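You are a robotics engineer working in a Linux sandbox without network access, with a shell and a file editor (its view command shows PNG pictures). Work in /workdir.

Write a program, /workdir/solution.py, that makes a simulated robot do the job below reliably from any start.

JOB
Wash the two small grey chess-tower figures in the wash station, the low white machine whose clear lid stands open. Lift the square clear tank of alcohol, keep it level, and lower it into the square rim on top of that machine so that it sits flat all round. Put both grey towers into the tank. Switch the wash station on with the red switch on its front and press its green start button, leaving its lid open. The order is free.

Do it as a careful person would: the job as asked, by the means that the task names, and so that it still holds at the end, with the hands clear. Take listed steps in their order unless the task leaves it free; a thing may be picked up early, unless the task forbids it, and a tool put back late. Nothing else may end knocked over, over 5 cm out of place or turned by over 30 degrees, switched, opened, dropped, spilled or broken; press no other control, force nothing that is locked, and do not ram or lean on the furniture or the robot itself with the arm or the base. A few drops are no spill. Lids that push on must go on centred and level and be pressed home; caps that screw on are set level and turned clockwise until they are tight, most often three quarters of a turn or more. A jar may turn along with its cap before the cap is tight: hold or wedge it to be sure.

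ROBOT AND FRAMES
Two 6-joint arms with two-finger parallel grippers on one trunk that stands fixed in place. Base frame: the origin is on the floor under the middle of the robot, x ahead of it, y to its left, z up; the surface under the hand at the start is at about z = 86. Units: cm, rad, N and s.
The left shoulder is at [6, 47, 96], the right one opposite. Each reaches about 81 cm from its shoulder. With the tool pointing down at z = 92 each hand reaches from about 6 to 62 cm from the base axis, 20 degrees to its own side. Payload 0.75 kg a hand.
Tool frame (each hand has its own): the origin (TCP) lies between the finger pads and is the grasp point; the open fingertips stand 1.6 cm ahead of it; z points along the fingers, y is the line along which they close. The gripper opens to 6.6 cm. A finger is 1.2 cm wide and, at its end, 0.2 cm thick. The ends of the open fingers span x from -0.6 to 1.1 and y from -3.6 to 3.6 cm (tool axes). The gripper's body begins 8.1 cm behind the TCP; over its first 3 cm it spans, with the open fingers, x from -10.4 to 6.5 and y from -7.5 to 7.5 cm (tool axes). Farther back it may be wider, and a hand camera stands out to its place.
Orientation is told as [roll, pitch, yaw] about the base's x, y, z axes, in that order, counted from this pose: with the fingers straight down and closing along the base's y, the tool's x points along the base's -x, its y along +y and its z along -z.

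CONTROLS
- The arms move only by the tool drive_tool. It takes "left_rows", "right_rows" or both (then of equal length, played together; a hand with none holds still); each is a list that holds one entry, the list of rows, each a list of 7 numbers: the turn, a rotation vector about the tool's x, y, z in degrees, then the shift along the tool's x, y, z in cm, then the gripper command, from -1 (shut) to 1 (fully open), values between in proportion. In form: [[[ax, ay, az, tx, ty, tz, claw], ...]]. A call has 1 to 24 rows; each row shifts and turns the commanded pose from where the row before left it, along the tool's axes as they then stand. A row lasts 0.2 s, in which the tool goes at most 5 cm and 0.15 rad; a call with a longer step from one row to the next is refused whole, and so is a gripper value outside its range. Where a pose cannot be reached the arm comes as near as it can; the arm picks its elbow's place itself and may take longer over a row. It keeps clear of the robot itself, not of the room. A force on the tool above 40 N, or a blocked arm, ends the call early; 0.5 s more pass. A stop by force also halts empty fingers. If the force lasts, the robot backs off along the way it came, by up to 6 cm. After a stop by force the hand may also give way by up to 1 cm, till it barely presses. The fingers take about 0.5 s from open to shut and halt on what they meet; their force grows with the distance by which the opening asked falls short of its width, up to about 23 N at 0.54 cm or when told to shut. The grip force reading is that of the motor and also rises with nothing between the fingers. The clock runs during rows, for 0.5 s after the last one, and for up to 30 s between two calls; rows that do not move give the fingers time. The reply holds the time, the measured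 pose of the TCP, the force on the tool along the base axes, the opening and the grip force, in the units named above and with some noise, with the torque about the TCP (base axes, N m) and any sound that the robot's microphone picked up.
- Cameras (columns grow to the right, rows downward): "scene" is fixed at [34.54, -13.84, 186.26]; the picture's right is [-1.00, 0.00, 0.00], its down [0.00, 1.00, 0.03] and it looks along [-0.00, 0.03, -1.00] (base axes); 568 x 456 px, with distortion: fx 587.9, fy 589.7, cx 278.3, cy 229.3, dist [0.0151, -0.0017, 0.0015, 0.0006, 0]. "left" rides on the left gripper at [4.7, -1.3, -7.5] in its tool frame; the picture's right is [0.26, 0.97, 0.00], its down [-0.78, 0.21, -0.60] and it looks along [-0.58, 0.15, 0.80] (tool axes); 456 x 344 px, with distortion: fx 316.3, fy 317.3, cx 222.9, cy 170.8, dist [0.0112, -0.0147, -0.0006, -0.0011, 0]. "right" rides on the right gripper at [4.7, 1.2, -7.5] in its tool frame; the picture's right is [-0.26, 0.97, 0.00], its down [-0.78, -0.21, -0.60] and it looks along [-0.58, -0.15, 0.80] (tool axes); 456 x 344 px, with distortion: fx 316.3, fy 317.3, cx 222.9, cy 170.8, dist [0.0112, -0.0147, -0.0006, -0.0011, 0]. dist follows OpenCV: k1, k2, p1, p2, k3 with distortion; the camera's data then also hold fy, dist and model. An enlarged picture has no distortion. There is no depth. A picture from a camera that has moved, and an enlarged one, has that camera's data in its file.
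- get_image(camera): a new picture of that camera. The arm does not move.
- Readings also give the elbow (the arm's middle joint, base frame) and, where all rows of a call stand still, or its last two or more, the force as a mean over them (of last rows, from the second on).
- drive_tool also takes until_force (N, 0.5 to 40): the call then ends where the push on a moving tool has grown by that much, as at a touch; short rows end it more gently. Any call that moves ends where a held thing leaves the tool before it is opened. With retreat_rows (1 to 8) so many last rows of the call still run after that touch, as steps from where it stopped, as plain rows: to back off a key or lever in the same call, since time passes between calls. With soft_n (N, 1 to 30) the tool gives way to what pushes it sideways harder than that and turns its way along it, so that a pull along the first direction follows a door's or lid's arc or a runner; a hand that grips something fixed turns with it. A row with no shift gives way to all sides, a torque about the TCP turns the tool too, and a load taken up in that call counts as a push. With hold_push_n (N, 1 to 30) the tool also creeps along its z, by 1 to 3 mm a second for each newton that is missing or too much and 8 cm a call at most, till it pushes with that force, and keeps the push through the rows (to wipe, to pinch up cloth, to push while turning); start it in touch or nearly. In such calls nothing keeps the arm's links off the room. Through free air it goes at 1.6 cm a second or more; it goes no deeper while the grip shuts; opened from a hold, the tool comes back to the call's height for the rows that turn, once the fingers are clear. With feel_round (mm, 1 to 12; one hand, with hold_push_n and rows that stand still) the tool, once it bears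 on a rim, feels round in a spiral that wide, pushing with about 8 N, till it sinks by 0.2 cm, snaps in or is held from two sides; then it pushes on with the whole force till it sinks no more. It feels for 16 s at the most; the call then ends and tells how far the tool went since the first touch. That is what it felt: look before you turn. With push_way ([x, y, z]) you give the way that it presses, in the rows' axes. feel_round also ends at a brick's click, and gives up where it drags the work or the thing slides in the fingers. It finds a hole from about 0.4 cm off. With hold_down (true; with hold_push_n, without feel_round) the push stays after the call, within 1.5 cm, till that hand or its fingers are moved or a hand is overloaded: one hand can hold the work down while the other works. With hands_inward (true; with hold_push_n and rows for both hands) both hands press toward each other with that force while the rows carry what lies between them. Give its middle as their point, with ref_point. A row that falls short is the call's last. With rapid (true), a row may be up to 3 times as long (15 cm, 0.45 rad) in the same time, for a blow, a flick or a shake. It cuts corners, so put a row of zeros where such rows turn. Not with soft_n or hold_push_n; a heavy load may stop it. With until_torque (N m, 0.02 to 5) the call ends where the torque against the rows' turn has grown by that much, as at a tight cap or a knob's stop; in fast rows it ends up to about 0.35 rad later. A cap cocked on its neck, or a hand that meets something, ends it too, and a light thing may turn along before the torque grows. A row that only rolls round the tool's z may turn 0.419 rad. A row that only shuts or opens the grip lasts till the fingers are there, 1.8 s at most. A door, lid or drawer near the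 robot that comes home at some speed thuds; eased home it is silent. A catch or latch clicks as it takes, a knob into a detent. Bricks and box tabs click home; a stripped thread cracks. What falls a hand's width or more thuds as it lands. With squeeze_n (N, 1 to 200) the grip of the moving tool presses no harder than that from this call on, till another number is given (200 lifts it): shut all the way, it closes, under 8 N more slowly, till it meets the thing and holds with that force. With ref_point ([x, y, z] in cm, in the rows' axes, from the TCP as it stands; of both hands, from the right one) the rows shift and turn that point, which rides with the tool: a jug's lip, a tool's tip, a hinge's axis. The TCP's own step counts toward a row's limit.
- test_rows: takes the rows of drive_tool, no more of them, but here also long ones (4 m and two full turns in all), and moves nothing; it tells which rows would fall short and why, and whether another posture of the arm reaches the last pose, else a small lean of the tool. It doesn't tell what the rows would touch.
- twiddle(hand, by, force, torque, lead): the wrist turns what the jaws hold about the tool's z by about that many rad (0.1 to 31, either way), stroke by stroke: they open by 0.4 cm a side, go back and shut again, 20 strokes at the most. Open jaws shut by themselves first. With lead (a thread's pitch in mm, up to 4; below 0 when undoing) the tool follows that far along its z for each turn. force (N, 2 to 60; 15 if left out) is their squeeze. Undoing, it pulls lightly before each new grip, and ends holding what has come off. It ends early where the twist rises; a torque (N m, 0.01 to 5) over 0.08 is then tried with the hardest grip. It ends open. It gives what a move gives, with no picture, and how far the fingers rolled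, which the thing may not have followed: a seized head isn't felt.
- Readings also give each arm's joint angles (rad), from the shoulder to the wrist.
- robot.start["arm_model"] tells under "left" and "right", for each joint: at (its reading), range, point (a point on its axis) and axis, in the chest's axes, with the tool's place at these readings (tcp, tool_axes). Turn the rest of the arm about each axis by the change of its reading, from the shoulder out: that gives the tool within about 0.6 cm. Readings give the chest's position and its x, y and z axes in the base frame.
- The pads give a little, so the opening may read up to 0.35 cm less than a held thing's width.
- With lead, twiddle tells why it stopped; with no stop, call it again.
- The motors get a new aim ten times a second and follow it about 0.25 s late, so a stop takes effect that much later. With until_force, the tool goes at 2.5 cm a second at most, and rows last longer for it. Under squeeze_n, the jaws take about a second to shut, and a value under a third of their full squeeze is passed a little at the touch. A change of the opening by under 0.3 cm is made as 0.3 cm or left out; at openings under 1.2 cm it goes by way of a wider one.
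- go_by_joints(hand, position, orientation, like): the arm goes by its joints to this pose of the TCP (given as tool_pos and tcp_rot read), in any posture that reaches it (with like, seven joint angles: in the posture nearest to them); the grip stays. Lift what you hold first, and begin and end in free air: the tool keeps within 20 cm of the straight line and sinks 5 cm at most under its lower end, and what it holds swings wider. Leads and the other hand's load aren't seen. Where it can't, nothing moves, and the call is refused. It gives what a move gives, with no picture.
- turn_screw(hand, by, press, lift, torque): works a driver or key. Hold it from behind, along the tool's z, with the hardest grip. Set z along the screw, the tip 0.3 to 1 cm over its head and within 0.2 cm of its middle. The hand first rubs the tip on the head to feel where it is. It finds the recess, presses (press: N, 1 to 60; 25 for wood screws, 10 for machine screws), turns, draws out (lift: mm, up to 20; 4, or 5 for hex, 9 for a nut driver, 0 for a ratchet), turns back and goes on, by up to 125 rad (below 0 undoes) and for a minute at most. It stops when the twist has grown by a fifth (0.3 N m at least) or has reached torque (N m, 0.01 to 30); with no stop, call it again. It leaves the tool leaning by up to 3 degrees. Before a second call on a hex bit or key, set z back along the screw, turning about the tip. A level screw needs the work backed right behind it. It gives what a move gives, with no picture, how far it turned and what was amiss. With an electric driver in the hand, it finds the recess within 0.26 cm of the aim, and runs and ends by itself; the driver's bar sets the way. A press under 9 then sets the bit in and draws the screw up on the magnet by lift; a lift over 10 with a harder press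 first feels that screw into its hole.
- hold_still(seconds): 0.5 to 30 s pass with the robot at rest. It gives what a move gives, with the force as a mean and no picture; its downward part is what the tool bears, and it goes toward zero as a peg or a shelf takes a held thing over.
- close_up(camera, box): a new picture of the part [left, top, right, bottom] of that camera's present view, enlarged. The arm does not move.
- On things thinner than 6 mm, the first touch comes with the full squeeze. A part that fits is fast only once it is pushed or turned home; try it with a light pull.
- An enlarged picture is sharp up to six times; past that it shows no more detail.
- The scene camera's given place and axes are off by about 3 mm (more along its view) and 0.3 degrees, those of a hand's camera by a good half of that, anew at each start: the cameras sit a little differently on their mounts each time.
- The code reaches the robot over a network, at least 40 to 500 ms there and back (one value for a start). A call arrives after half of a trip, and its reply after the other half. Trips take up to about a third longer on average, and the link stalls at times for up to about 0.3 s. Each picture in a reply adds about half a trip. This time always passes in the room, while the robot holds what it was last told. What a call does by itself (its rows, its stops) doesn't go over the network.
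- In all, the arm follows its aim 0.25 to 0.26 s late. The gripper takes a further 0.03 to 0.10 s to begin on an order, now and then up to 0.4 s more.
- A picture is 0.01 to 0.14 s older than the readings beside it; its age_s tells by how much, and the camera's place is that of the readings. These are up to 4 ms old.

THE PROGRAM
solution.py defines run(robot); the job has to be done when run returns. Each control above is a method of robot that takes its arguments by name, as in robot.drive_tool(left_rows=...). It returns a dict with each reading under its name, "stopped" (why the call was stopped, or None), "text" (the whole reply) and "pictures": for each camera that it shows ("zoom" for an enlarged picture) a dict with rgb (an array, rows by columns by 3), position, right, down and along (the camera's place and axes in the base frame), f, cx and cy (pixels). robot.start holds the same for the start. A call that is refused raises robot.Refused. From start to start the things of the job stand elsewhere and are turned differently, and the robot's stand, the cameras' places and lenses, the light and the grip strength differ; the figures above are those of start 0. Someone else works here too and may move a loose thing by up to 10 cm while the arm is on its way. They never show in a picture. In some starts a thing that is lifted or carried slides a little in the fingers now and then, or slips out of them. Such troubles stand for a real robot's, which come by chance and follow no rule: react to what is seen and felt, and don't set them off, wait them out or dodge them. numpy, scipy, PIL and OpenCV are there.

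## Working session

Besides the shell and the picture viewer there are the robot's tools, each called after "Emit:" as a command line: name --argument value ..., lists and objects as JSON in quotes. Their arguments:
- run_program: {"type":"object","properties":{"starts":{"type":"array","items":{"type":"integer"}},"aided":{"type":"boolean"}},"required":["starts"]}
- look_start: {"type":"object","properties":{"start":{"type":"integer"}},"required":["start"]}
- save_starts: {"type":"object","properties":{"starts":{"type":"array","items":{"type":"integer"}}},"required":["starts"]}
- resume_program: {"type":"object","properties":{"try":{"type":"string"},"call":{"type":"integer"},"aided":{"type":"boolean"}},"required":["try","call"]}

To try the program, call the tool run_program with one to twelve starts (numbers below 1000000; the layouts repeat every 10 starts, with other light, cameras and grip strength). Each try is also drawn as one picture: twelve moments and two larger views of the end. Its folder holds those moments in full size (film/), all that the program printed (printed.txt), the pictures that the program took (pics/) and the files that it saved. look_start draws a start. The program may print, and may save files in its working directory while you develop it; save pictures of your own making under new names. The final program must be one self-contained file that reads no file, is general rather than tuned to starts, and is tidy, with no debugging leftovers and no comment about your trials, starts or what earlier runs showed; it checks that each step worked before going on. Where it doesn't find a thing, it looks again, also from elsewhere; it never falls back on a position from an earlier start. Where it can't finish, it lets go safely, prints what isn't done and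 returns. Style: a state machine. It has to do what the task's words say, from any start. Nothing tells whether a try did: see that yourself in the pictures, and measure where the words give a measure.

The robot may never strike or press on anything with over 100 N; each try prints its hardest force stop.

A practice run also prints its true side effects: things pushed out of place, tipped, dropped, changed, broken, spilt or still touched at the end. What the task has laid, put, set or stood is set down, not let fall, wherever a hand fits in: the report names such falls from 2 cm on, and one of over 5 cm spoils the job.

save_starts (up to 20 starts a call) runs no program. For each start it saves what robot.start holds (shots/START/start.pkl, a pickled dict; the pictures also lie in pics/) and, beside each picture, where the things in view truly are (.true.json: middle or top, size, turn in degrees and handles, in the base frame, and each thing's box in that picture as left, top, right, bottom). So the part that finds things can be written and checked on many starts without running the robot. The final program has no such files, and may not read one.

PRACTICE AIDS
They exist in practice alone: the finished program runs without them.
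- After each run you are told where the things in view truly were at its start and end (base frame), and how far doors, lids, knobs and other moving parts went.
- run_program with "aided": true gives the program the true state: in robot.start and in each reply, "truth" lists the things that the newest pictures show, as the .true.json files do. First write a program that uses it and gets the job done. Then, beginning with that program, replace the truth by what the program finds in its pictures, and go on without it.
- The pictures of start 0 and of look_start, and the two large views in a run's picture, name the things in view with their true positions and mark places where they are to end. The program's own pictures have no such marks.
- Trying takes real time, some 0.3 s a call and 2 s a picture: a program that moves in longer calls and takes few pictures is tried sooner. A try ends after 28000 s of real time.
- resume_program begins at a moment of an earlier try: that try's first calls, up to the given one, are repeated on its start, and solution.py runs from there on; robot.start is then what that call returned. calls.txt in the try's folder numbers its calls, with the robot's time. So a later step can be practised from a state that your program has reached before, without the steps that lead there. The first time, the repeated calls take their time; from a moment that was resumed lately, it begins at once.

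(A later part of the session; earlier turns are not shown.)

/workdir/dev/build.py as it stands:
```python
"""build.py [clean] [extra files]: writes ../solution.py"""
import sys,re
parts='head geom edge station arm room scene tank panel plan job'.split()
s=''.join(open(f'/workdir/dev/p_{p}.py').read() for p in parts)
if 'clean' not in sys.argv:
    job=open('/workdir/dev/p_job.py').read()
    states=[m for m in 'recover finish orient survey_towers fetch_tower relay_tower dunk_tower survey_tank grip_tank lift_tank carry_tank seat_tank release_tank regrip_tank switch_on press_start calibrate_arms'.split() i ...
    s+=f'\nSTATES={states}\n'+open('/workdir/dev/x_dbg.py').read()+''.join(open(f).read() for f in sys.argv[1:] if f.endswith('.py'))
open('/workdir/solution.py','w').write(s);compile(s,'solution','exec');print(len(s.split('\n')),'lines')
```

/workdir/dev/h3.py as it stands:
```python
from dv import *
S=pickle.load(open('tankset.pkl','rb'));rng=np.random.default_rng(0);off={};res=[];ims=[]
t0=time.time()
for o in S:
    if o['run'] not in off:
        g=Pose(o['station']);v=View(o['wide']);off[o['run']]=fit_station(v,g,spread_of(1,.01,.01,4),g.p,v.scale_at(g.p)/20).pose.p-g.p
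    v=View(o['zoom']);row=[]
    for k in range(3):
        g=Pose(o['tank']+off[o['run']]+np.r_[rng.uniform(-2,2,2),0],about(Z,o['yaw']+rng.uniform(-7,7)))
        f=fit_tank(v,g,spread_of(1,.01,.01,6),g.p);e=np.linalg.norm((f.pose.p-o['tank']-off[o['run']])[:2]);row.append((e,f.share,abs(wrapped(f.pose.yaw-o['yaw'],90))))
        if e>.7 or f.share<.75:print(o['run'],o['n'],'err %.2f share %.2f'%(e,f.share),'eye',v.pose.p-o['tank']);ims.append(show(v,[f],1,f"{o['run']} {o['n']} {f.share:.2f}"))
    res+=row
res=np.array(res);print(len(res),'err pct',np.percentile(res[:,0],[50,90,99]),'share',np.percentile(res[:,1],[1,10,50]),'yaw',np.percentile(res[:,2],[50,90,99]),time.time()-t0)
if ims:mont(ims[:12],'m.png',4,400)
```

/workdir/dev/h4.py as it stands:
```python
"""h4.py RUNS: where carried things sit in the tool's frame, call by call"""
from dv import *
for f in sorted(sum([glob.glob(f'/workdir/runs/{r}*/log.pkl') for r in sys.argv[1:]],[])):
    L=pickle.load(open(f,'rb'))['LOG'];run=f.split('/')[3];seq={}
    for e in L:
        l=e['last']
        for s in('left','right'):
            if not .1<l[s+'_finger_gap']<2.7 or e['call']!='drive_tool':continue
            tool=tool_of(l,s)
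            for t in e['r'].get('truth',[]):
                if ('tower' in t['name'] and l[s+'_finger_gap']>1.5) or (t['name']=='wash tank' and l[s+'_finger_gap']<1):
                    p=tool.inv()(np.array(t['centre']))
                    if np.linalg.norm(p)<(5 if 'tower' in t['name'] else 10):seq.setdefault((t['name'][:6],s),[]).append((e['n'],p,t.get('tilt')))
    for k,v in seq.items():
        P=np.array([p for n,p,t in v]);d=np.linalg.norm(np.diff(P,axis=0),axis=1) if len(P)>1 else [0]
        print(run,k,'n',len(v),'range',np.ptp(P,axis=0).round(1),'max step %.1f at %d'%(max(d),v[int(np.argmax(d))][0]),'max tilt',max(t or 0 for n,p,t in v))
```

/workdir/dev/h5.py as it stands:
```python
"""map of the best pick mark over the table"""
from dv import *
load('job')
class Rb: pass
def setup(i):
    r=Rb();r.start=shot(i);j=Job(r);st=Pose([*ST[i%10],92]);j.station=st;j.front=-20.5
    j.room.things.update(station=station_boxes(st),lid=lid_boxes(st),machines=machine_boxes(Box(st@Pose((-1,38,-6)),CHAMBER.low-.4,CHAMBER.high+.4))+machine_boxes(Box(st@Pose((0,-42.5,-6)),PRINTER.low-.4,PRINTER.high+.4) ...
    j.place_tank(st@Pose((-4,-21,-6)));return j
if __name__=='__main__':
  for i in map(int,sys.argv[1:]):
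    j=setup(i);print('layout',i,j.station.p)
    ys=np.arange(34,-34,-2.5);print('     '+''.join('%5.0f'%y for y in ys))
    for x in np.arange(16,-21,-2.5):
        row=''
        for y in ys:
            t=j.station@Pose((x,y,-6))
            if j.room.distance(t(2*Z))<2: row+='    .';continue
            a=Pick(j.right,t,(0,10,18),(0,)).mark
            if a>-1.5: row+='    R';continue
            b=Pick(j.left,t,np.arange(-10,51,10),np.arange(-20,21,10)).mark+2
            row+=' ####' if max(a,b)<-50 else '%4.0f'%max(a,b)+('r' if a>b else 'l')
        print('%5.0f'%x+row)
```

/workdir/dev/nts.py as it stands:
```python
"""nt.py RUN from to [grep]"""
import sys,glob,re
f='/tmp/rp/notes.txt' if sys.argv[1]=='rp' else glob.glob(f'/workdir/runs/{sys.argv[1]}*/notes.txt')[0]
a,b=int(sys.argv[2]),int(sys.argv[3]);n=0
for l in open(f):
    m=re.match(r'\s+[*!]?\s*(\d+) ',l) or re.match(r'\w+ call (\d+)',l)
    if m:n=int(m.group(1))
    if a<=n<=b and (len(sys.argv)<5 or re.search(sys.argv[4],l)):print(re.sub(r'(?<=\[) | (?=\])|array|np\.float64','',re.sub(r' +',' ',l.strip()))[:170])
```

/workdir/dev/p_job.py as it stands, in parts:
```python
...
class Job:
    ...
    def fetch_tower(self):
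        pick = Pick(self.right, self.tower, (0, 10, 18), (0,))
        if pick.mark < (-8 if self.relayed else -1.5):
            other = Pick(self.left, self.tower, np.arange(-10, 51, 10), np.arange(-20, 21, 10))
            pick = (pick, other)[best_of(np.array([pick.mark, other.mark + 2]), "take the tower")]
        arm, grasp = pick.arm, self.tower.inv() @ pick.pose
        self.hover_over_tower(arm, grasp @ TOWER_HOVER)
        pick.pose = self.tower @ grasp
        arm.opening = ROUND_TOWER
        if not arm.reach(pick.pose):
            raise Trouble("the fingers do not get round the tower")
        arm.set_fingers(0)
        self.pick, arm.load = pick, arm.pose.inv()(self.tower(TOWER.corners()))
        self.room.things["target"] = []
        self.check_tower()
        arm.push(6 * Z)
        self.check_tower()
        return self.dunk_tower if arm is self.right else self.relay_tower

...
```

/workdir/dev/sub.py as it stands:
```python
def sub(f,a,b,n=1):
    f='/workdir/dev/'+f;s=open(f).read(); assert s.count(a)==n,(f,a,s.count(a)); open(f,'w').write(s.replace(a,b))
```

```bash
cd /workdir/dev; sed -i "s/^load('job')/import dv;dv.load('job');from dv import */" h5.py; time python h5.py 0 6
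```

```text
layout 0 [51. -8. 92.]
        34   32   29   26   24   22   19   16   14   12    9    6    4    2   -1   -4   -6   -8  -11  -14  -16  -18  -21  -24  -26  -28  -31  -34
   16 #### #### #### #### #### #### #### #### ####    .    .    .    .    .    .    .    .    .    . #### #### #### #### #### #### #### #### ####
   14 #### #### #### #### #### #### #### #### ####    .    .    .    .    .    .    .    .    .    . #### ####  -8r  -5r  -8r #### #### #### ####
   11    .    .    .    . #### #### -13l -11l ####    .    .    .    .    .    .    .    .    .    . #### ####  -9r  -8r  -8r  -8r ####    .    .
    8    .    .    .    . ####  -6l  -3l  -5l ####    .    .    .    .    .    .    .    .    .    . ####  -7r  -6r  -6r  -7r #### ####    .    .
    6    .    .    .    . ####  -2l  -0l  -3l ####    .    .    .    .    .    .    .    .    .    . ####  -6r  -8r  -7r  -9r #### ####    .    .
    4    .    .    .    . ####  -1l   0l  -0l  -5l    .    .    .    .    .    .    .    .    .    .    .    .    .    .    .    .    .    .    .
    1    .    .    .    .  -9l  -0l   1l   0l  -1l    .    .    .    .    .    .    .    .    .    .    .    .    .    .    .    .    .    .    .
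   -2    .    .    .    .  -7l   0l   1l   1l   1l    .    .    .    .    .    .    .    .    .    .    .    .  -9r  -8r  -9r    .    .    .    .
   -4    .    .    .    .  -6l   1l   1l   1l   1l    .    .    .    .    .    .    .    .    .    .    .    .  -8r  -7r  -9r    .    .    .    .
   -6    .    .    .    .  -4l   1l   1l   1l   1l    .    .    .    .    .    .    .    .    .    .    .    .  -9r  -8r  -9r    .    .    .    .
   -9    .    .    .    .  -3l   1l   2l   2l   2l    .    .    .    .    .    .    .    .    .    .    .    .    .    .    .    .    .    .    .
  -12    .    .    .    .  -0l   1l   2l   2l   2l    .    .    .    .    .    .    .    .    .    .    .    .    .    .    .    .    .    .    .
  -14    .    .    .  -1l   1l   2l   2l   2l   2l   2l    .    .    .    .    .    .    .    .    R    R    R    R    R    R    R  -2r ####    .
  -16  -0l  -0l   1l   1l   2l   2l   2l   2l    R    R    R    R    R    R    R    R    R    R    R    R    R    R    R    R    R    R  -7r ####
  -19   1l   1l   1l   2l   2l   2l   2l   2l    R    R    R    R    R    R    R    R    R    R    R    R    R    R    R    R    R    R  -2r  -4r
layout 6 [ 56. -13.  92.]
        34   32   29   26   24   22   19   16   14   12    9    6    4    2   -1   -4   -6   -8  -11  -14  -16  -18  -21  -24  -26  -28  -31  -34
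   16 #### #### #### #### #### #### #### #### ####    .    .    .    .    .    .    .    .    .    . #### #### #### #### #### #### #### #### ####
   14 #### #### #### #### #### #### #### #### ####    .    .    .    .    .    .    .    .    .    . #### #### #### #### #### #### #### #### ####
   11    .    .    .    . #### #### #### #### ####    .    .    .    .    .    .    .    .    .    . #### #### #### -12r -12r #### ####    .    .
    8    .    .    .    . #### #### #### #### ####    .    .    .    .    .    .    .    .    .    . ####  -9r  -8r  -8r  -7r #### ####    .    .
    6    .    .    .    . #### #### #### #### ####    .    .    .    .    .    .    .    .    .    . #### -10r -10r -10r  -9r #### ####    .    .
    4    .    .    .    . #### ####  -5l  -4l ####    .    .    .    .    .    .    .    .    .    .    .    .    .    .    .    .    .    .    .
    1    .    .    .    . ####  -8l  -3l  -2l -10l    .    .    .    .    .    .    .    .    .    .    .    .    .    .    .    .    .    .    .
   -2    .    .    .    . ####  -7l  -1l  -1l  -5l    .    .    .    .    .    .    .    .    .    .    .    .  -9r  -8r  -9r    .    .    .    .
   -4    .    .    .    . ####  -3l  -0l  -0l  -3l    .    .    .    .    .    .    .    .    .    .    .    .  -8r  -7r  -9r    .    .    .    .
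   -6    .    .    .    . ####  -1l   0l   1l  -2l    .    .    .    .    .    .    .    .    .    .    .    .  -9r  -9r  -9r    .    .    .    .
   -9    .    .    .    .  -7l   1l   1l   1l  -0l    .    .    .    .    .    .    .    .    .    .    .    .    .    .    .    .    .    .    .
  -12    .    .    .    .  -2l   1l   1l   2l   1l    .    .    .    .    .    .    .    .    .    .    .    .    .    .    .    .    .    .    .
  -14    .    .    .  -1l   0l   2l   2l   2l   2l   1l    .    .    .    .    .    .    .    .    R    R    R    R    R    R    R  -2r ####    .
  -16  -0l  -0l   1l   1l   1l   2l   2l   2l    R    R    R    R    R    R    R    R    R    R    R    R    R    R    R    R    R    R  -7r ####
  -19   1l   1l   1l   2l   2l   2l   2l    R    R    R    R    R    R    R    R    R    R    R    R    R    R    R    R    R    R    R  -2r  -4r
real	2m16.965s
user	1m57.711s
sys	0m15.642s
```

```bash
cd /workdir/dev; python - <<'E'
from sub import sub
sub('p_job.py','np.arange(-10, 51, 10), np.arange(-20, 21, 10))','np.arange(-10, 61, 10), np.arange(-20, 21, 10))')
E
python build.py
```

```text
1812 lines
```

Emit:
run_program --starts '[13,14,16,18,20,21,25,27]' --aided true

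```text
start 13: the program ran to its end; ended at 256 s after 138 calls; force stops 0; side effects: none; picture: runs/019_start13/film.png
truly, at the start (base frame, cm): wash tank middle [42.0, -24.0, 91.0], turned 180.0 degrees; wash station tank seat top [46.0, -3.0, 92.0], turned -90.0 degrees; sticky tower figure middle [30.2, 4.6, 88.6], turned -42.0 degrees; washed tower figure middle [41.9, 11.9, 88.6], turned 66.0 degrees; wash station power switch middle [34.4, 5.4, 89.1], slid to 0.0 (shut 0.0, open 1.4); wash station start button middle [34.8, -10.9, 89.1], slid to -0.0 (shut 0.0, open 0.3); resin printer power switch middle [34.1, -37.1, 89.1], slid to 0.0 (shut 0.0, open 1.4); resin printer lid middle [45.9, -45.5, 108.3], turned to -0.0 degrees (shut 0.0, open 92.0); wash station middle [46.0, -3.0, 89.6], turned -90.0 degrees; uv chamber start button middle [34.1, 26.6, 89.1], slid to -0.0 (shut 0.0, open 0.3); uv chamber lid middle [44.9, 35.0, 101.7], turned to -0.0 degrees (shut 0.0, open 92.0); wash station lid middle [63.8, -3.0, 102.9], turned to 92.0 degrees (shut 0.0, open 92.0); uv chamber middle [45.0, 35.0, 96.0], turned -90.0 degrees; resin printer middle [46.0, -50.0, 101.0], turned -90.0 degrees
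truly, at the end (base frame, cm): wash tank middle [45.8, -3.2, 97.0], turned -90.0 degrees; wash station tank seat top [46.0, -3.0, 92.0], turned -90.0 degrees; sticky tower figure middle [46.0, -0.5, 97.2], turned 36.0 degrees; washed tower figure middle [45.9, -6.0, 97.2], turned -180.0 degrees; wash station power switch middle [34.4, 4.0, 89.1], slid to 1.4 (shut 0.0, open 1.4); wash station start button middle [34.8, -10.9, 89.1], slid to -0.0 (shut 0.0, open 0.3); resin printer power switch middle [34.1, -37.1, 89.1], slid to 0.0 (shut 0.0, open 1.4); uv chamber lid middle [44.9, 35.0, 101.7], turned to -0.0 degrees (shut 0.0, open 92.0); resin printer lid middle [45.9, -45.5, 108.3], turned to -0.0 degrees (shut 0.0, open 92.0); uv chamber start button middle [34.1, 26.6, 89.1], slid to -0.0 (shut 0.0, open 0.3); uv chamber middle [45.0, 35.0, 96.0], turned -90.0 degrees; resin printer middle [46.0, -50.0, 101.0], turned -90.0 degrees
truly, parts that move: wash station power switch slides from 0 (shut) to 14 (open) mm: 0 at the start, 0 to 14 on the way, 14 at the end; wash station start button slides from 0 (shut) to 3 (open) mm: -0 at the start, -0 to 3 on the way, -0 at the end; resin printer power switch slides from 0 (shut) to 14 (open) mm: 0 at the start, 0 to 0 on the way, 0 at the end; resin printer lid turns from 0 (shut) to 92 (open) degrees: -0 at the start, -0 to -0 on the way, -0 at the end; uv chamber start button slides from 0 (shut) to 3 (open) mm: -0 at the start, -0 to -0 on the way, -0 at the end; uv chamber lid turns from 0 (shut) to 92 (open) degrees: -0 at the start, -0 to -0 on the way, -0 at the end; wash station lid turns from 0 (shut) to 92 (open) degrees: 92 at the start, 92 to 92 on the way, 92 at the end; resin bench middle chest top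 drawer slides from 0 (shut) to 400 (open) mm: 0 at the start, 0 to 0 on the way, 0 at the end
The job is done.
t 255.9 calls 138 pics 46 cpu 48

start 14: the program ran to its end; ended at 275 s after 145 calls; force stops 0; side effects: none; picture: runs/019_start14/film.png
truly, at the start (base frame, cm): wash tank middle [47.0, -29.0, 91.0], turned 180.0 degrees; wash station tank seat top [51.0, -8.0, 92.0], turned -90.0 degrees; sticky tower figure middle [31.9, -3.3, 88.6], turned -113.0 degrees; washed tower figure middle [51.8, 8.5, 88.6], turned 52.0 degrees; wash station power switch middle [39.4, 0.4, 89.1], slid to 0.0 (shut 0.0, open 1.4); wash station start button middle [39.8, -15.9, 89.1], slid to -0.0 (shut 0.0, open 0.3); uv chamber power switch middle [38.7, 38.9, 89.1], slid to 0.0 (shut 0.0, open 1.4); uv chamber lid middle [49.9, 30.0, 101.7], turned to -0.0 degrees (shut 0.0, open 92.0); resin printer power switch middle [39.1, -42.1, 89.1], slid to 0.0 (shut 0.0, open 1.4); resin printer lid middle [50.9, -50.5, 108.3], turned to -0.0 degrees (shut 0.0, open 92.0); uv chamber middle [50.0, 30.0, 96.0], turned -90.0 degrees; wash station middle [51.0, -8.0, 89.6], turned -90.0 degrees; uv chamber start button middle [39.1, 21.6, 89.1], slid to -0.0 (shut 0.0, open 0.3); model car body middle [36.0, 75.0, 88.0], turned -90.0 degrees; resin printer middle [51.0, -55.0, 101.0], turned -90.0 degrees; model car body middle [47.0, 75.0, 88.0], turned -90.0 degrees
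truly, at the end (base frame, cm): wash tank middle [50.8, -8.2, 97.0], turned -90.0 degrees; sticky tower figure middle [50.8, -10.7, 97.2], turned -66.0 degrees; washed tower figure middle [50.9, -5.6, 97.2], turned -10.0 degrees; wash station power switch middle [39.4, -1.0, 89.1], slid to 1.4 (shut 0.0, open 1.4); wash station start button middle [39.8, -15.9, 89.1], slid to -0.0 (shut 0.0, open 0.3); uv chamber power switch middle [38.7, 38.9, 89.1], slid to 0.0 (shut 0.0, open 1.4); resin printer power switch middle [39.1, -42.1, 89.1], slid to 0.0 (shut 0.0, open 1.4); uv chamber lid middle [49.9, 30.0, 101.7], turned to -0.0 degrees (shut 0.0, open 92.0); uv chamber start button middle [39.1, 21.6, 89.1], slid to -0.0 (shut 0.0, open 0.3); resin printer lid middle [50.9, -50.5, 108.3], turned to -0.0 degrees (shut 0.0, open 92.0); uv chamber middle [50.0, 30.0, 96.0], turned -90.0 degrees; resin printer middle [51.0, -55.0, 101.0], turned -90.0 degrees; resin printer print button middle [39.6, -67.4, 89.1], slid to -0.0 (shut 0.0, open 0.3)
truly, parts that move: wash station power switch slides from 0 (shut) to 14 (open) mm: 0 at the start, 0 to 14 on the way, 14 at the end; wash station start button slides from 0 (shut) to 3 (open) mm: -0 at the start, -0 to 3 on the way, -0 at the end; uv chamber power switch slides from 0 (shut) to 14 (open) mm: 0 at the start, 0 to 0 on the way, 0 at the end; uv chamber lid turns from 0 (shut) to 92 (open) degrees: -0 at the start, -0 to -0 on the way, -0 at the end; resin printer power switch slides from 0 (shut) to 14 (open) mm: 0 at the start, 0 to 0 on the way, 0 at the end; resin printer lid turns from 0 (shut) to 92 (open) degrees: -0 at the start, -0 to -0 on the way, -0 at the end; uv chamber start button slides from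 0 (shut) to 3 (open) mm: -0 at the start, -0 to -0 on the way, -0 at the end; wash station lid turns from 0 (shut) to 92 (open) degrees: 92 at the start, 92 to 92 on the way, 92 at the end
fetch_tower: the tower is not where it was
The job is done.
t 274.9 calls 145 pics 53 cpu 48

start 16: the program ran to its end; ended at 289 s after 149 calls; force stops 0; side effects: none; picture: runs/019_start16/film.png
truly, at the start (base frame, cm): wash tank middle [52.0, -34.0, 91.0], turned 180.0 degrees; wash station tank seat top [56.0, -13.0, 92.0], turned -90.0 degrees; sticky tower figure middle [42.4, 5.2, 88.6], turned 39.0 degrees; washed tower figure middle [56.3, 3.9, 88.6], turned 32.0 degrees; wash station power switch middle [44.4, -4.6, 89.1], slid to 0.0 (shut 0.0, open 1.4); wash station start button middle [44.8, -20.9, 89.1], slid to -0.0 (shut 0.0, open 0.3); uv chamber lid middle [54.9, 25.0, 101.7], turned to -0.0 degrees (shut 0.0, open 92.0); model car body middle [41.0, 70.0, 88.0], turned -90.0 degrees; resin printer power switch middle [44.1, -47.1, 89.1], slid to 0.0 (shut 0.0, open 1.4); wash station middle [56.0, -13.0, 89.6], turned -90.0 degrees; uv chamber middle [55.0, 25.0, 96.0], turned -90.0 degrees; model car body middle [52.0, 70.0, 88.0], turned -90.0 degrees; resin printer lid middle [55.9, -55.5, 108.3], turned to -0.0 degrees (shut 0.0, open 92.0)
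truly, at the end (base frame, cm): wash tank middle [55.8, -13.2, 97.0], turned -90.0 degrees; sticky tower figure middle [56.0, -10.0, 97.2], turned 141.0 degrees; washed tower figure middle [55.7, -15.9, 97.2], turned 52.0 degrees; wash station power switch middle [44.4, -6.0, 89.1], slid to 1.4 (shut 0.0, open 1.4); wash station start button middle [44.8, -20.9, 89.1], slid to -0.0 (shut 0.0, open 0.3); resin printer power switch middle [44.1, -47.1, 89.1], slid to 0.0 (shut 0.0, open 1.4); uv chamber lid middle [54.9, 25.0, 101.7], turned to -0.0 degrees (shut 0.0, open 92.0); resin printer lid middle [55.9, -55.5, 108.3], turned to -0.0 degrees (shut 0.0, open 92.0); uv chamber middle [55.0, 25.0, 96.0], turned -90.0 degrees
truly, parts that move: wash station power switch slides from 0 (shut) to 14 (open) mm: 0 at the start, 0 to 14 on the way, 14 at the end; wash station start button slides from 0 (shut) to 3 (open) mm: -0 at the start, -0 to 3 on the way, -0 at the end; uv chamber lid turns from 0 (shut) to 92 (open) degrees: -0 at the start, -0 to -0 on the way, -0 at the end; resin printer power switch slides from 0 (shut) to 14 (open) mm: 0 at the start, 0 to 0 on the way, 0 at the end; resin printer lid turns from 0 (shut) to 92 (open) degrees: -0 at the start, -0 to -0 on the way, -0 at the end; wash station lid turns from 0 (shut) to 92 (open) degrees: 92 at the start, 92 to 92 on the way, 92 at the end; uv chamber start button slides from 0 (shut) to 3 (open) mm: -0 at the start, -0 to -0 on the way, -0 at the end; uv chamber turntable turns from 0 (shut) to 360 (open) degrees: -0 at the start, -0 to -0 on the way, -0 at the end
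fetch_tower: the tower is not where it was
The job is done.
t 288.5 calls 149 pics 53 cpu 48

start 18: the program ran to its end; ended at 294 s after 161 calls; force stops 0; side effects: none; picture: runs/019_start18/film.png
truly, at the start (base frame, cm): wash tank middle [42.0, -29.0, 91.0], turned 180.0 degrees; wash station tank seat top [46.0, -8.0, 92.0], turned -90.0 degrees; sticky tower figure middle [28.2, 15.0, 88.6], turned 74.0 degrees; washed tower figure middle [56.3, 11.5, 88.6], turned 119.0 degrees; wash station power switch middle [34.4, 0.4, 89.1], slid to 0.0 (shut 0.0, open 1.4); wash station start button middle [34.8, -15.9, 89.1], slid to -0.0 (shut 0.0, open 0.3); uv chamber lid middle [44.9, 30.0, 101.7], turned to -0.0 degrees (shut 0.0, open 92.0); uv chamber power switch middle [33.7, 38.9, 89.1], slid to 0.0 (shut 0.0, open 1.4); wash station middle [46.0, -8.0, 89.6], turned -90.0 degrees; resin printer power switch middle [34.1, -42.1, 89.1], slid to 0.0 (shut 0.0, open 1.4); uv chamber middle [45.0, 30.0, 96.0], turned -90.0 degrees; resin printer lid middle [45.9, -50.5, 108.3], turned to -0.0 degrees (shut 0.0, open 92.0); uv chamber start button middle [34.1, 21.6, 89.1], slid to -0.0 (shut 0.0, open 0.3); wash station lid middle [63.8, -8.0, 102.9], turned to 92.0 degrees (shut 0.0, open 92.0); model car body middle [31.0, 75.0, 88.0], turned -90.0 degrees; model car body middle [42.0, 75.0, 88.0], turned -90.0 degrees
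truly, at the end (base frame, cm): wash tank middle [45.8, -8.2, 97.0], turned -90.0 degrees; sticky tower figure middle [45.7, -5.9, 97.2], turned -12.0 degrees; washed tower figure middle [45.7, -10.8, 97.2], turned 111.0 degrees; wash station power switch middle [34.4, -1.0, 89.1], slid to 1.4 (shut 0.0, open 1.4); wash station start button middle [34.8, -15.9, 89.1], slid to -0.0 (shut 0.0, open 0.3); resin printer power switch middle [34.1, -42.1, 89.1], slid to 0.0 (shut 0.0, open 1.4); uv chamber lid middle [44.9, 30.0, 101.7], turned to -0.0 degrees (shut 0.0, open 92.0); resin printer lid middle [45.9, -50.5, 108.3], turned to -0.0 degrees (shut 0.0, open 92.0); uv chamber start button middle [34.1, 21.6, 89.1], slid to -0.0 (shut 0.0, open 0.3); uv chamber middle [45.0, 30.0, 96.0], turned -90.0 degrees; resin printer middle [46.0, -55.0, 101.0], turned -90.0 degrees; resin printer print button middle [34.6, -67.4, 89.1], slid to -0.0 (shut 0.0, open 0.3); wash station middle [46.0, -8.0, 89.6], turned -90.0 degrees
truly, parts that move: wash station power switch slides from 0 (shut) to 14 (open) mm: 0 at the start, 0 to 14 on the way, 14 at the end; wash station start button slides from 0 (shut) to 3 (open) mm: -0 at the start, -0 to 3 on the way, -0 at the end; uv chamber lid turns from 0 (shut) to 92 (open) degrees: -0 at the start, -0 to -0 on the way, -0 at the end; uv chamber power switch slides from 0 (shut) to 14 (open) mm: 0 at the start, 0 to 0 on the way, 0 at the end; resin printer power switch slides from 0 (shut) to 14 (open) mm: 0 at the start, 0 to 0 on the way, 0 at the end; resin printer lid turns from 0 (shut) to 92 (open) degrees: -0 at the start, -0 to -0 on the way, -0 at the end; uv chamber start button slides from 0 (shut) to 3 (open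) mm: -0 at the start, -0 to -0 on the way, -0 at the end; wash station lid turns from 0 (shut) to 92 (open) degrees: 92 at the start, 92 to 92 on the way, 92 at the end
The job is done.
t 293.8 calls 161 pics 52 cpu 59

start 20: the program ran to its end; ended at 286 s after 158 calls; force stops 0; side effects: none; picture: runs/019_start20/film.png
truly, at the start (base frame, cm): wash tank middle [47.0, -29.0, 91.0], turned -180.0 degrees; wash station tank seat top [51.0, -8.0, 92.0], turned -90.0 degrees; sticky tower figure middle [32.7, 16.0, 88.6], turned 27.0 degrees; washed tower figure middle [37.3, 6.9, 88.6], turned -24.0 degrees; wash station power switch middle [39.4, 0.4, 89.1], slid to 0.0 (shut 0.0, open 1.4); wash station start button middle [39.8, -15.9, 89.1], slid to -0.0 (shut 0.0, open 0.3); uv chamber power switch middle [38.6, 38.9, 89.1], slid to 0.0 (shut 0.0, open 1.4); uv chamber lid middle [49.8, 30.0, 101.7], turned to -0.0 degrees (shut 0.0, open 92.0); resin printer power switch middle [39.1, -42.1, 89.1], slid to 0.0 (shut 0.0, open 1.4); uv chamber middle [50.0, 30.0, 96.0], turned -90.0 degrees; wash station middle [51.0, -8.0, 89.6], turned -90.0 degrees; resin printer lid middle [50.9, -50.5, 108.3], turned to -0.0 degrees (shut 0.0, open 92.0); uv chamber start button middle [39.1, 21.6, 89.1], slid to -0.0 (shut 0.0, open 0.3); model car body middle [36.0, 75.0, 88.0], turned -90.0 degrees; model car body middle [47.0, 75.0, 88.0], turned -90.0 degrees; wash station lid middle [68.8, -8.0, 102.9], turned to 92.0 degrees (shut 0.0, open 92.0)
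truly, at the end (base frame, cm): wash tank middle [50.8, -8.2, 97.0], turned -90.0 degrees; sticky tower figure middle [50.8, -10.2, 97.2], turned 76.0 degrees; washed tower figure middle [51.1, -5.7, 97.2], turned 19.0 degrees; wash station power switch middle [39.4, -1.0, 89.1], slid to 1.4 (shut 0.0, open 1.4); wash station start button middle [39.8, -15.9, 89.1], slid to -0.0 (shut 0.0, open 0.3); resin printer power switch middle [39.1, -42.1, 89.1], slid to 0.0 (shut 0.0, open 1.4); uv chamber lid middle [49.8, 30.0, 101.7], turned to -0.0 degrees (shut 0.0, open 92.0); uv chamber start button middle [39.1, 21.6, 89.1], slid to -0.0 (shut 0.0, open 0.3); resin printer lid middle [50.9, -50.5, 108.3], turned to -0.0 degrees (shut 0.0, open 92.0); uv chamber middle [50.0, 30.0, 96.0], turned -90.0 degrees; resin printer middle [51.0, -55.0, 101.0], turned -90.0 degrees
truly, parts that move: wash station power switch slides from 0 (shut) to 14 (open) mm: 0 at the start, 0 to 14 on the way, 14 at the end; wash station start button slides from 0 (shut) to 3 (open) mm: -0 at the start, -0 to 2.8 on the way, -0 at the end; uv chamber power switch slides from 0 (shut) to 14 (open) mm: 0 at the start, 0 to 0 on the way, 0 at the end; uv chamber lid turns from 0 (shut) to 92 (open) degrees: -0 at the start, -0 to -0 on the way, -0 at the end; resin printer power switch slides from 0 (shut) to 14 (open) mm: 0 at the start, 0 to 0 on the way, 0 at the end; resin printer lid turns from 0 (shut) to 92 (open) degrees: -0 at the start, -0 to -0 on the way, -0 at the end; uv chamber start button slides from 0 (shut) to 3 (open) mm: -0 at the start, -0 to -0 on the way, -0 at the end; wash station lid turns from 0 (shut) to 92 (open) degrees: 92 at the start, 92 to 92 on the way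, 92 at the end
The job is done.
t 285.9 calls 158 pics 52 cpu 68

start 21: the program ran to its end; ended at 322 s after 166 calls; force stops 2, the hardest at 40 N; side effects: none; picture: runs/019_start21/film.png
truly, at the start (base frame, cm): wash tank middle [47.0, -29.0, 91.0], turned -180.0 degrees; wash station tank seat top [51.0, -8.0, 92.0], turned -90.0 degrees; sticky tower figure middle [34.6, 5.7, 88.6], turned 50.0 degrees; washed tower figure middle [48.7, 15.4, 88.6], turned 1.0 degrees; wash station power switch middle [39.4, 0.4, 89.1], slid to 0.0 (shut 0.0, open 1.4); wash station start button middle [39.8, -15.9, 89.1], slid to -0.0 (shut 0.0, open 0.3); uv chamber start button middle [39.1, 21.6, 89.1], slid to -0.0 (shut 0.0, open 0.3); resin printer power switch middle [39.1, -42.1, 89.1], slid to 0.0 (shut 0.0, open 1.4); uv chamber lid middle [49.8, 30.0, 101.7], turned to -0.0 degrees (shut 0.0, open 92.0); resin printer lid middle [50.9, -50.5, 108.3], turned to -0.0 degrees (shut 0.0, open 92.0); wash station middle [51.0, -8.0, 89.6], turned -90.0 degrees; uv chamber middle [50.0, 30.0, 96.0], turned -90.0 degrees; uv chamber power switch middle [38.6, 38.9, 89.1], slid to 0.0 (shut 0.0, open 1.4); wash station lid middle [68.8, -8.0, 102.9], turned to 92.0 degrees (shut 0.0, open 92.0)
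truly, at the end (base frame, cm): wash tank middle [50.7, -8.2, 97.0], turned -89.0 degrees; sticky tower figure middle [51.1, -5.8, 97.2], turned 76.0 degrees; washed tower figure middle [51.0, -10.9, 97.2], turned -1.0 degrees; wash station power switch middle [39.2, -1.1, 89.1], slid to 1.4 (shut 0.0, open 1.4); wash station start button middle [39.7, -16.0, 89.1], slid to -0.0 (shut 0.0, open 0.3); resin printer power switch middle [39.1, -42.1, 89.1], slid to 0.0 (shut 0.0, open 1.4); uv chamber lid middle [49.8, 30.0, 101.7], turned to -0.0 degrees (shut 0.0, open 92.0); uv chamber start button middle [39.1, 21.6, 89.1], slid to -0.0 (shut 0.0, open 0.3); resin printer lid middle [50.9, -50.5, 108.3], turned to -0.0 degrees (shut 0.0, open 92.0); uv chamber middle [50.0, 30.0, 96.0], turned -90.0 degrees; resin printer middle [51.0, -55.0, 101.0], turned -90.0 degrees
truly, parts that move: wash station power switch slides from 0 (shut) to 14 (open) mm: 0 at the start, 0 to 14 on the way, 14 at the end; wash station start button slides from 0 (shut) to 3 (open) mm: -0 at the start, -0 to 3 on the way, -0 at the end; uv chamber start button slides from 0 (shut) to 3 (open) mm: -0 at the start, -0 to -0 on the way, -0 at the end; resin printer power switch slides from 0 (shut) to 14 (open) mm: 0 at the start, 0 to 0 on the way, 0 at the end; uv chamber lid turns from 0 (shut) to 92 (open) degrees: -0 at the start, -0 to -0 on the way, -0 at the end; resin printer lid turns from 0 (shut) to 92 (open) degrees: -0 at the start, -0 to -0 on the way, -0 at the end; uv chamber power switch slides from 0 (shut) to 14 (open) mm: 0 at the start, 0 to 0 on the way, 0 at the end; wash station lid turns from 0 (shut) to 92 (open) degrees: 92 at the start, 92 to 92 on the way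, 92 at the end
fetch_tower: the tower is not where it was
! 110 seat_tank stopped in row 10 (right hand): the force on the tool passed its limit at 40 N (the readings are from after the stop); the commanded pose is now the measu
! 120 seat_tank stopped in row 3 (right hand): the force on the tool passed its limit at 40 N (the readings are from after the stop); the commanded pose is now the measur
The job is done.
t 322.1 calls 166 pics 57 cpu 52

start 25: the program ran to its end; ended at 324 s after 165 calls; force stops 0; side effects: none; picture: runs/019_start25/film.png
truly, at the start (base frame, cm): wash tank middle [42.0, -29.0, 91.0], turned -180.0 degrees; wash station tank seat top [46.0, -8.0, 92.0], turned -90.0 degrees; sticky tower figure middle [32.1, 10.8, 88.6], turned 142.0 degrees; washed tower figure middle [50.3, 10.4, 88.6], turned -18.0 degrees; wash station power switch middle [34.4, 0.4, 89.1], slid to 0.0 (shut 0.0, open 1.4); wash station start button middle [34.8, -15.9, 89.1], slid to -0.0 (shut 0.0, open 0.3); uv chamber start button middle [34.1, 21.6, 89.1], slid to -0.0 (shut 0.0, open 0.3); uv chamber lid middle [44.8, 30.0, 101.7], turned to -0.0 degrees (shut 0.0, open 92.0); wash station middle [46.0, -8.0, 89.6], turned -90.0 degrees; resin printer power switch middle [34.1, -42.1, 89.1], slid to 0.0 (shut 0.0, open 1.4); resin printer lid middle [45.9, -50.5, 108.3], turned to -0.0 degrees (shut 0.0, open 92.0); uv chamber middle [45.0, 30.0, 96.0], turned -90.0 degrees; wash station lid middle [63.8, -8.0, 102.9], turned to 92.0 degrees (shut 0.0, open 92.0); uv chamber power switch middle [33.6, 38.9, 89.1], slid to 0.0 (shut 0.0, open 1.4); resin printer middle [46.0, -55.0, 101.0], turned -90.0 degrees
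truly, at the end (base frame, cm): wash tank middle [45.8, -8.2, 97.0], turned -90.0 degrees; sticky tower figure middle [45.8, -5.6, 97.2], turned 94.0 degrees; washed tower figure middle [45.9, -10.8, 97.2], turned -16.0 degrees; wash station power switch middle [34.4, -1.0, 89.1], slid to 1.4 (shut 0.0, open 1.4); wash station start button middle [34.8, -15.9, 89.1], slid to -0.0 (shut 0.0, open 0.3); uv chamber power switch middle [33.6, 38.9, 89.1], slid to 0.0 (shut 0.0, open 1.4); resin printer power switch middle [34.1, -42.1, 89.1], slid to 0.0 (shut 0.0, open 1.4); uv chamber lid middle [44.8, 30.0, 101.7], turned to -0.0 degrees (shut 0.0, open 92.0); resin printer lid middle [45.9, -50.5, 108.3], turned to -0.0 degrees (shut 0.0, open 92.0); uv chamber start button middle [34.1, 21.6, 89.1], slid to -0.0 (shut 0.0, open 0.3); uv chamber middle [45.0, 30.0, 96.0], turned -90.0 degrees; resin printer middle [46.0, -55.0, 101.0], turned -90.0 degrees; resin printer print button middle [34.6, -67.4, 89.1], slid to -0.0 (shut 0.0, open 0.3)
truly, parts that move: wash station power switch slides from 0 (shut) to 14 (open) mm: 0 at the start, 0 to 14 on the way, 14 at the end; wash station start button slides from 0 (shut) to 3 (open) mm: -0 at the start, -0 to 3 on the way, -0 at the end; uv chamber start button slides from 0 (shut) to 3 (open) mm: -0 at the start, -0 to -0 on the way, -0 at the end; uv chamber lid turns from 0 (shut) to 92 (open) degrees: -0 at the start, -0 to -0 on the way, -0 at the end; resin printer power switch slides from 0 (shut) to 14 (open) mm: 0 at the start, 0 to 0 on the way, 0 at the end; resin printer lid turns from 0 (shut) to 92 (open) degrees: -0 at the start, -0 to -0 on the way, -0 at the end; wash station lid turns from 0 (shut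) to 92 (open) degrees: 92 at the start, 92 to 92 on the way, 92 at the end; uv chamber power switch slides from 0 (shut) to 14 (open) mm: 0 at the start, 0 to 0 on the way, 0 at the end
fetch_tower: the tower is not where it was
The job is done.
t 324.1 calls 165 pics 58 cpu 58

start 27: the program ran to its end; ended at 245 s after 139 calls; force stops 1, the hardest at 40 N; side effects: none; picture: runs/019_start27/film.png
truly, at the start (base frame, cm): wash tank middle [47.0, -29.0, 91.0], turned 180.0 degrees; wash station tank seat top [51.0, -8.0, 92.0], turned -90.0 degrees; sticky tower figure middle [32.0, -4.5, 88.6], turned -164.0 degrees; washed tower figure middle [36.0, 14.8, 88.6], turned 7.0 degrees; wash station power switch middle [39.4, 0.4, 89.1], slid to 0.0 (shut 0.0, open 1.4); wash station start button middle [39.8, -15.9, 89.1], slid to -0.0 (shut 0.0, open 0.3); uv chamber power switch middle [38.7, 38.9, 89.1], slid to 0.0 (shut 0.0, open 1.4); uv chamber lid middle [49.9, 30.0, 101.7], turned to -0.0 degrees (shut 0.0, open 92.0); wash station middle [51.0, -8.0, 89.6], turned -90.0 degrees; resin printer power switch middle [39.1, -42.1, 89.1], slid to 0.0 (shut 0.0, open 1.4); uv chamber middle [50.0, 30.0, 96.0], turned -90.0 degrees; uv chamber start button middle [39.1, 21.6, 89.1], slid to -0.0 (shut 0.0, open 0.3); resin printer lid middle [50.9, -50.5, 108.3], turned to -0.0 degrees (shut 0.0, open 92.0); model car body middle [36.0, 75.0, 88.0], turned -90.0 degrees; wash station lid middle [68.8, -8.0, 102.9], turned to 92.0 degrees (shut 0.0, open 92.0); model car body middle [47.0, 75.0, 88.0], turned -90.0 degrees
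truly, at the end (base frame, cm): wash tank middle [50.8, -8.2, 97.0], turned -90.0 degrees; sticky tower figure middle [51.0, -6.0, 97.2], turned -136.0 degrees; washed tower figure middle [51.1, -11.0, 97.2], turned -113.0 degrees; wash station power switch middle [39.4, -1.0, 89.1], slid to 1.4 (shut 0.0, open 1.4); wash station start button middle [39.8, -15.9, 89.1], slid to -0.0 (shut 0.0, open 0.3); uv chamber power switch middle [38.7, 38.9, 89.1], slid to 0.0 (shut 0.0, open 1.4); resin printer power switch middle [39.1, -42.1, 89.1], slid to 0.0 (shut 0.0, open 1.4); uv chamber lid middle [49.9, 30.0, 101.7], turned to -0.0 degrees (shut 0.0, open 92.0); uv chamber start button middle [39.1, 21.6, 89.1], slid to -0.0 (shut 0.0, open 0.3); resin printer lid middle [50.9, -50.5, 108.3], turned to -0.0 degrees (shut 0.0, open 92.0); uv chamber middle [50.0, 30.0, 96.0], turned -90.0 degrees; resin printer middle [51.0, -55.0, 101.0], turned -90.0 degrees; resin printer print button middle [39.6, -67.4, 89.1], slid to -0.0 (shut 0.0, open 0.3)
truly, parts that move: wash station power switch slides from 0 (shut) to 14 (open) mm: 0 at the start, 0 to 14 on the way, 14 at the end; wash station start button slides from 0 (shut) to 3 (open) mm: -0 at the start, -0 to 3 on the way, -0 at the end; uv chamber power switch slides from 0 (shut) to 14 (open) mm: 0 at the start, 0 to 0 on the way, 0 at the end; uv chamber lid turns from 0 (shut) to 92 (open) degrees: -0 at the start, -0 to -0 on the way, -0 at the end; resin printer power switch slides from 0 (shut) to 14 (open) mm: 0 at the start, 0 to 0 on the way, 0 at the end; uv chamber start button slides from 0 (shut) to 3 (open) mm: -0 at the start, -0 to -0 on the way, -0 at the end; resin printer lid turns from 0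 (shut) to 92 (open) degrees: -0 at the start, -0 to -0 on the way, -0 at the end; wash station lid turns from 0 (shut) to 92 (open) degrees: 92 at the start, 92 to 92 on the way, 92 at the end
! 97 seat_tank stopped in row 10 (right hand): the force on the tool passed its limit at 40 N (the readings are from after the stop); the commanded pose is now the measur
The job is done.
t 245.0 calls 139 pics 46 cpu 47
```

```bash
cd /workdir/dev; python nts.py 019_start21 100 135 | grep -v "tower figure\|refit_station\|fit_tank_over" | cut -c1-190; echo; python nts.py 019_start27 86 102 | grep -v "tower figure\|refit_station\|fit_tank_over" | cut -c1-190; python h4.py 019 | awk '{for(i=1;i<=NF;i++) if($i=="step" && $(i+1)>1.1) print}' ; python h4.py 019 | grep "wash t" | awk '{print $1,$NF}' | tr '\n' ' '
```

```text
100 r reach True at [44.99 -7.41 100.93] miss [0.03 0.09 0.1] lag [-0.1 -0.3 -2.5] F [-17.3, -13.9, -14.4] gap 0.37 slack 10 clear 0.7
* 101 wash tank ([51.3, -7.4, 99.6], 3, -90.0, None)
tank over seat [0.4 0.83 2.73] [2.8 -1. 1.3] middle [0.31 0.58 7.72]
* 102 wash tank ([51.3, -7.3, 99.6], 3, -90.0, None)
104 r reach True at [45.05 -7.35 99.8] miss [0.05 -0.07 0.96] lag [0.1 0.1 -3.7] F [21.6, 17.5, -7.4] gap 0.37 slack 10 clear -0.0
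105 r reach True at [45.03 -7.46 99.46] miss [0.07 0.04 -0.6] lag [0. 0. -3.1] F [19.9, 17.1, -5.5] gap 0.37 slack 11 clear -0.6
106 r push True at [44.19 -8.46 99.04] lag [0.2 0.1 -3.5] F [25.9, 21.4, -8.7] gap 0.37 slack 13 clear -0.3
107 r push True at [44.6 -8.36 98.84] lag [0.6 0.2 0.4] F [-4.9, -1.3, 0.4] gap 0.27 slack 9 clear -0.9
* 108 wash tank ([50.7, -8.3, 97.3], 2, -90.0, None)
tank over seat [-0.26 -0.14 0.4] [1.3 -0.9 0.] middle [-0.34 -0.25 5.4]
! 110 seat_tank 234.8 stopped in row 10 (right hand): the force on the tool passed its limit at 40 N (the readings are from after the stop); the commanded pose is now the
111 r reach False at [44.13 -8.32 98.74] miss [-0.02 -0.11 2.52] lag [0. 0. 0.] F [1.6, 1.9, -2.3] gap 0.34 slack 12 clear -0.5
* 112 wash tank ([50.5, -8.3, 97.6], 5, -90.0, None)
tank over seat [-0.36 -0.03 0.63] [2.2 -2.5 0.9] middle [-0.58 -0.22 5.62]
116 r reach False at [45.08 -7.62 99.19] miss [0.06 0.05 1.55] lag [-0.6 -0.4 -5.3] F [6.3, 5.7, -21.1] gap 0.44 slack 10 clear -0.5
* 117 wash tank ([51.3, -7.7, 97.6], 0, -91.0, None)
* 117 wash station tank seat (None, None, -91.0, None)
* 117 wash station power switch ([39.6, 0.7, 89.1], None, 0, 0.0)
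* 117 wash station start button ([39.9, -15.6, 89.1], None, 0, -0.0)
* 117 wash station ([51.1, -7.9, 89.6], 0, -91.0, None)
* 117 wash station lid ([68.9, -8.1, 102.9], None, 0, 92.0)
tank over seat [0.06 0.28 0.68] [0.7 -0.1 0.8] middle [0.05 0.22 5.68]
! 120 seat_tank 247.6 stopped in row 3 (right hand): the force on the tool passed its limit at 40 N (the readings are from after the stop); the commanded pose is now the 
121 r reach False at [45.93 -6.88 99.67] miss [-0.53 -0.49 1.24] lag [0. -0. -0.] F [-0.8, -1.6, -1.3] gap 0.37 slack 10 clear -0.4
122 r reach True at [45.63 -7.19 99.29] miss [-0.22 -0.18 -0.29] lag [0.3 0.2 0.3] F [17.7, 13.7, 4.9] gap 0.37 slack 11 clear -0.4
123 r push True at [44.5 -7.9 98.77] lag [0.2 0.5 -0.3] F [21.3, 22.2, 0.6] gap 0.37 slack 12 clear -0.4
124 r push True at [44.6 -8.21 98.69] lag [0.3 0.2 0.1] F [-11.9, -6.3, -6.9] gap 0.31 slack 9 clear -1.0
* 125 wash tank ([50.7, -8.1, 97.0], 0, -89.0, None)
* 125 wash station tank seat (None, None, -90.0, None)
* 125 wash station power switch ([39.3, 0.4, 89.1], None, 0, 0.0)
* 125 wash station start button ([39.7, -15.9, 89.1], None, 0, -0.0)
* 125 wash station ([50.8, -8.0, 89.6], 0, -90.0, None)
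* 125 wash station lid ([68.7, -8.1, 102.9], None, 0, 92.0)
* 125 wash station cord ([80.4, -13.9, 87.8], None, 0, None)
tank over seat [-0.19 -0.09 0.12] [-0.3 -0.4 1.6] middle [-0.23 -0.07 5.12]
release_tank call 126 t 256.6
127 r set_fingers at [44.51 -8.44 98.63] lag [0.2 0. 0.1] F [-13.0, -8.2, -4.8] gap 2.79 slack 9 clear -1.2
128 r push True at [44.13 -12.52 105.11] lag [0. -0. -0.4] F [-0.5, 0.7, -8.9] gap 2.79 slack 9 clear 5.9
129 r push True at [44.09 -15.56 110.61] lag [0. -0.1 -0.1] F [-0.1, 0.4, -7.8] gap 2.79 slack 7 clear 5.9
130 r travel at [20.05 -36.57 112.22] lag [0.1 -0.6 0.2] F [7.1, 3.0, 7.7] gap 6.6 slack 22 clear 6.1
tank over seat [-0.2 -0.05 0.1] [0. -0. 1.2] middle [-0.2 -0.05 5.1]
133 l travel at [19.86 36.24 112.05] lag [-0.2 0.2 0.1] F [5.8, -6.8, 7.1] gap 6.6 slack 22 clear 6.3
switch_on call 133 t 272.5
134 r travel at [27.91 -8.77 99.38] lag [0. -0.3 -0.] F [-2.7, -11.3, -0.8] gap 6.6 slack 20 clear 6.2
135 fit_panel 1.00/160 at [50.81 -8.19 92.3] moved [-0.42 0.06 0.29] [0.4 -2.1 0.7]
drift right [1.19 -0.37 0.29] [-1.8 0.3 -0.3]
slid -0.09999999999998721
text

86 r reach True at [46.46 -22.15 104.09] miss [-0.14 -0.17 0.08] lag [-0. 0.4 -2.9] F [3.7, 1.2, -21.0] gap 0.38 slack 12 clear 4.1
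carry_tank call 86 t 165.1
seat_tank call 88 t 173.8
* 89 wash tank ([50.4, -9.3, 101.9], 4, -91.0, None)
tank over seat [-0.54 -0.79 5.1] [5.3 -1.7 -1.] middle [-0.69 -1.25 10.08]
91 r reach True at [44.23 -7.41 100.79] miss [-0.15 0.08 0.09] lag [-0. -0.2 -2.5] F [-20.1, -16.9, -16.9] gap 0.38 slack 10 clear 0.8
* 92 wash tank ([51.6, -7.7, 99.4], 4, -90.0, None)
tank over seat [0.82 0.53 2.38] [3.2 -0.8 0.5] middle [0.75 0.25 7.37]
* 93 wash tank ([51.7, -7.6, 99.4], 4, -90.0, None)
95 r reach True at [43.91 -7.03 99.88] miss [-0.02 -0.14 1.08] lag [0.1 0.2 -4.3] F [25.4, 22.4, -8.2] gap 0.38 slack 10 clear -0.1
96 r reach True at [43.87 -7.21 99.5] miss [0.03 0.04 -0.44] lag [0.1 0.2 -3.8] F [26.0, 21.7, -6.4] gap 0.38 slack 11 clear -0.4
! 97 seat_tank 185.3 stopped in row 10 (right hand): the force on the tool passed its limit at 40 N (the readings are from after the stop); the commanded pose is now the 
98 r push False at [43.06 -8.21 99.03] lag [0. 0. 0.] F [3.4, 2.2, 2.3] gap 0.38 slack 12 clear -0.4
99 r push True at [43.52 -7.98 98.77] lag [0.5 0.2 0.1] F [-7.0, -1.4, -7.8] gap 0.29 slack 9 clear -1.3
* 100 wash tank ([50.8, -8.2, 97.1], 0, -90.0, None)
tank over seat [-0.26 -0.17 0.12] [0.3 -0.4 0.5] middle [-0.29 -0.2 5.12]
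release_tank call 101 t 189.2
102 r set_fingers at [43.59 -7.96 98.75] lag [0.6 0.2 0.1] F [3.7, 1.6, 0.4] gap 2.79 slack 9 clear -1.4
019_start21 ('washed', 'left') n 4 range [1.  0.7 0.5] max step 1.2 at 46 max tilt 1
019_start25 ('sticky', 'right') n 6 range [3.8 0.4 1.7] max step 3.9 at 58 max tilt 1
019_start13 8 019_start14 7 019_start16 7 019_start18 7 019_start20 6 019_start21 8 019_start25 6 019_start27 5 
```

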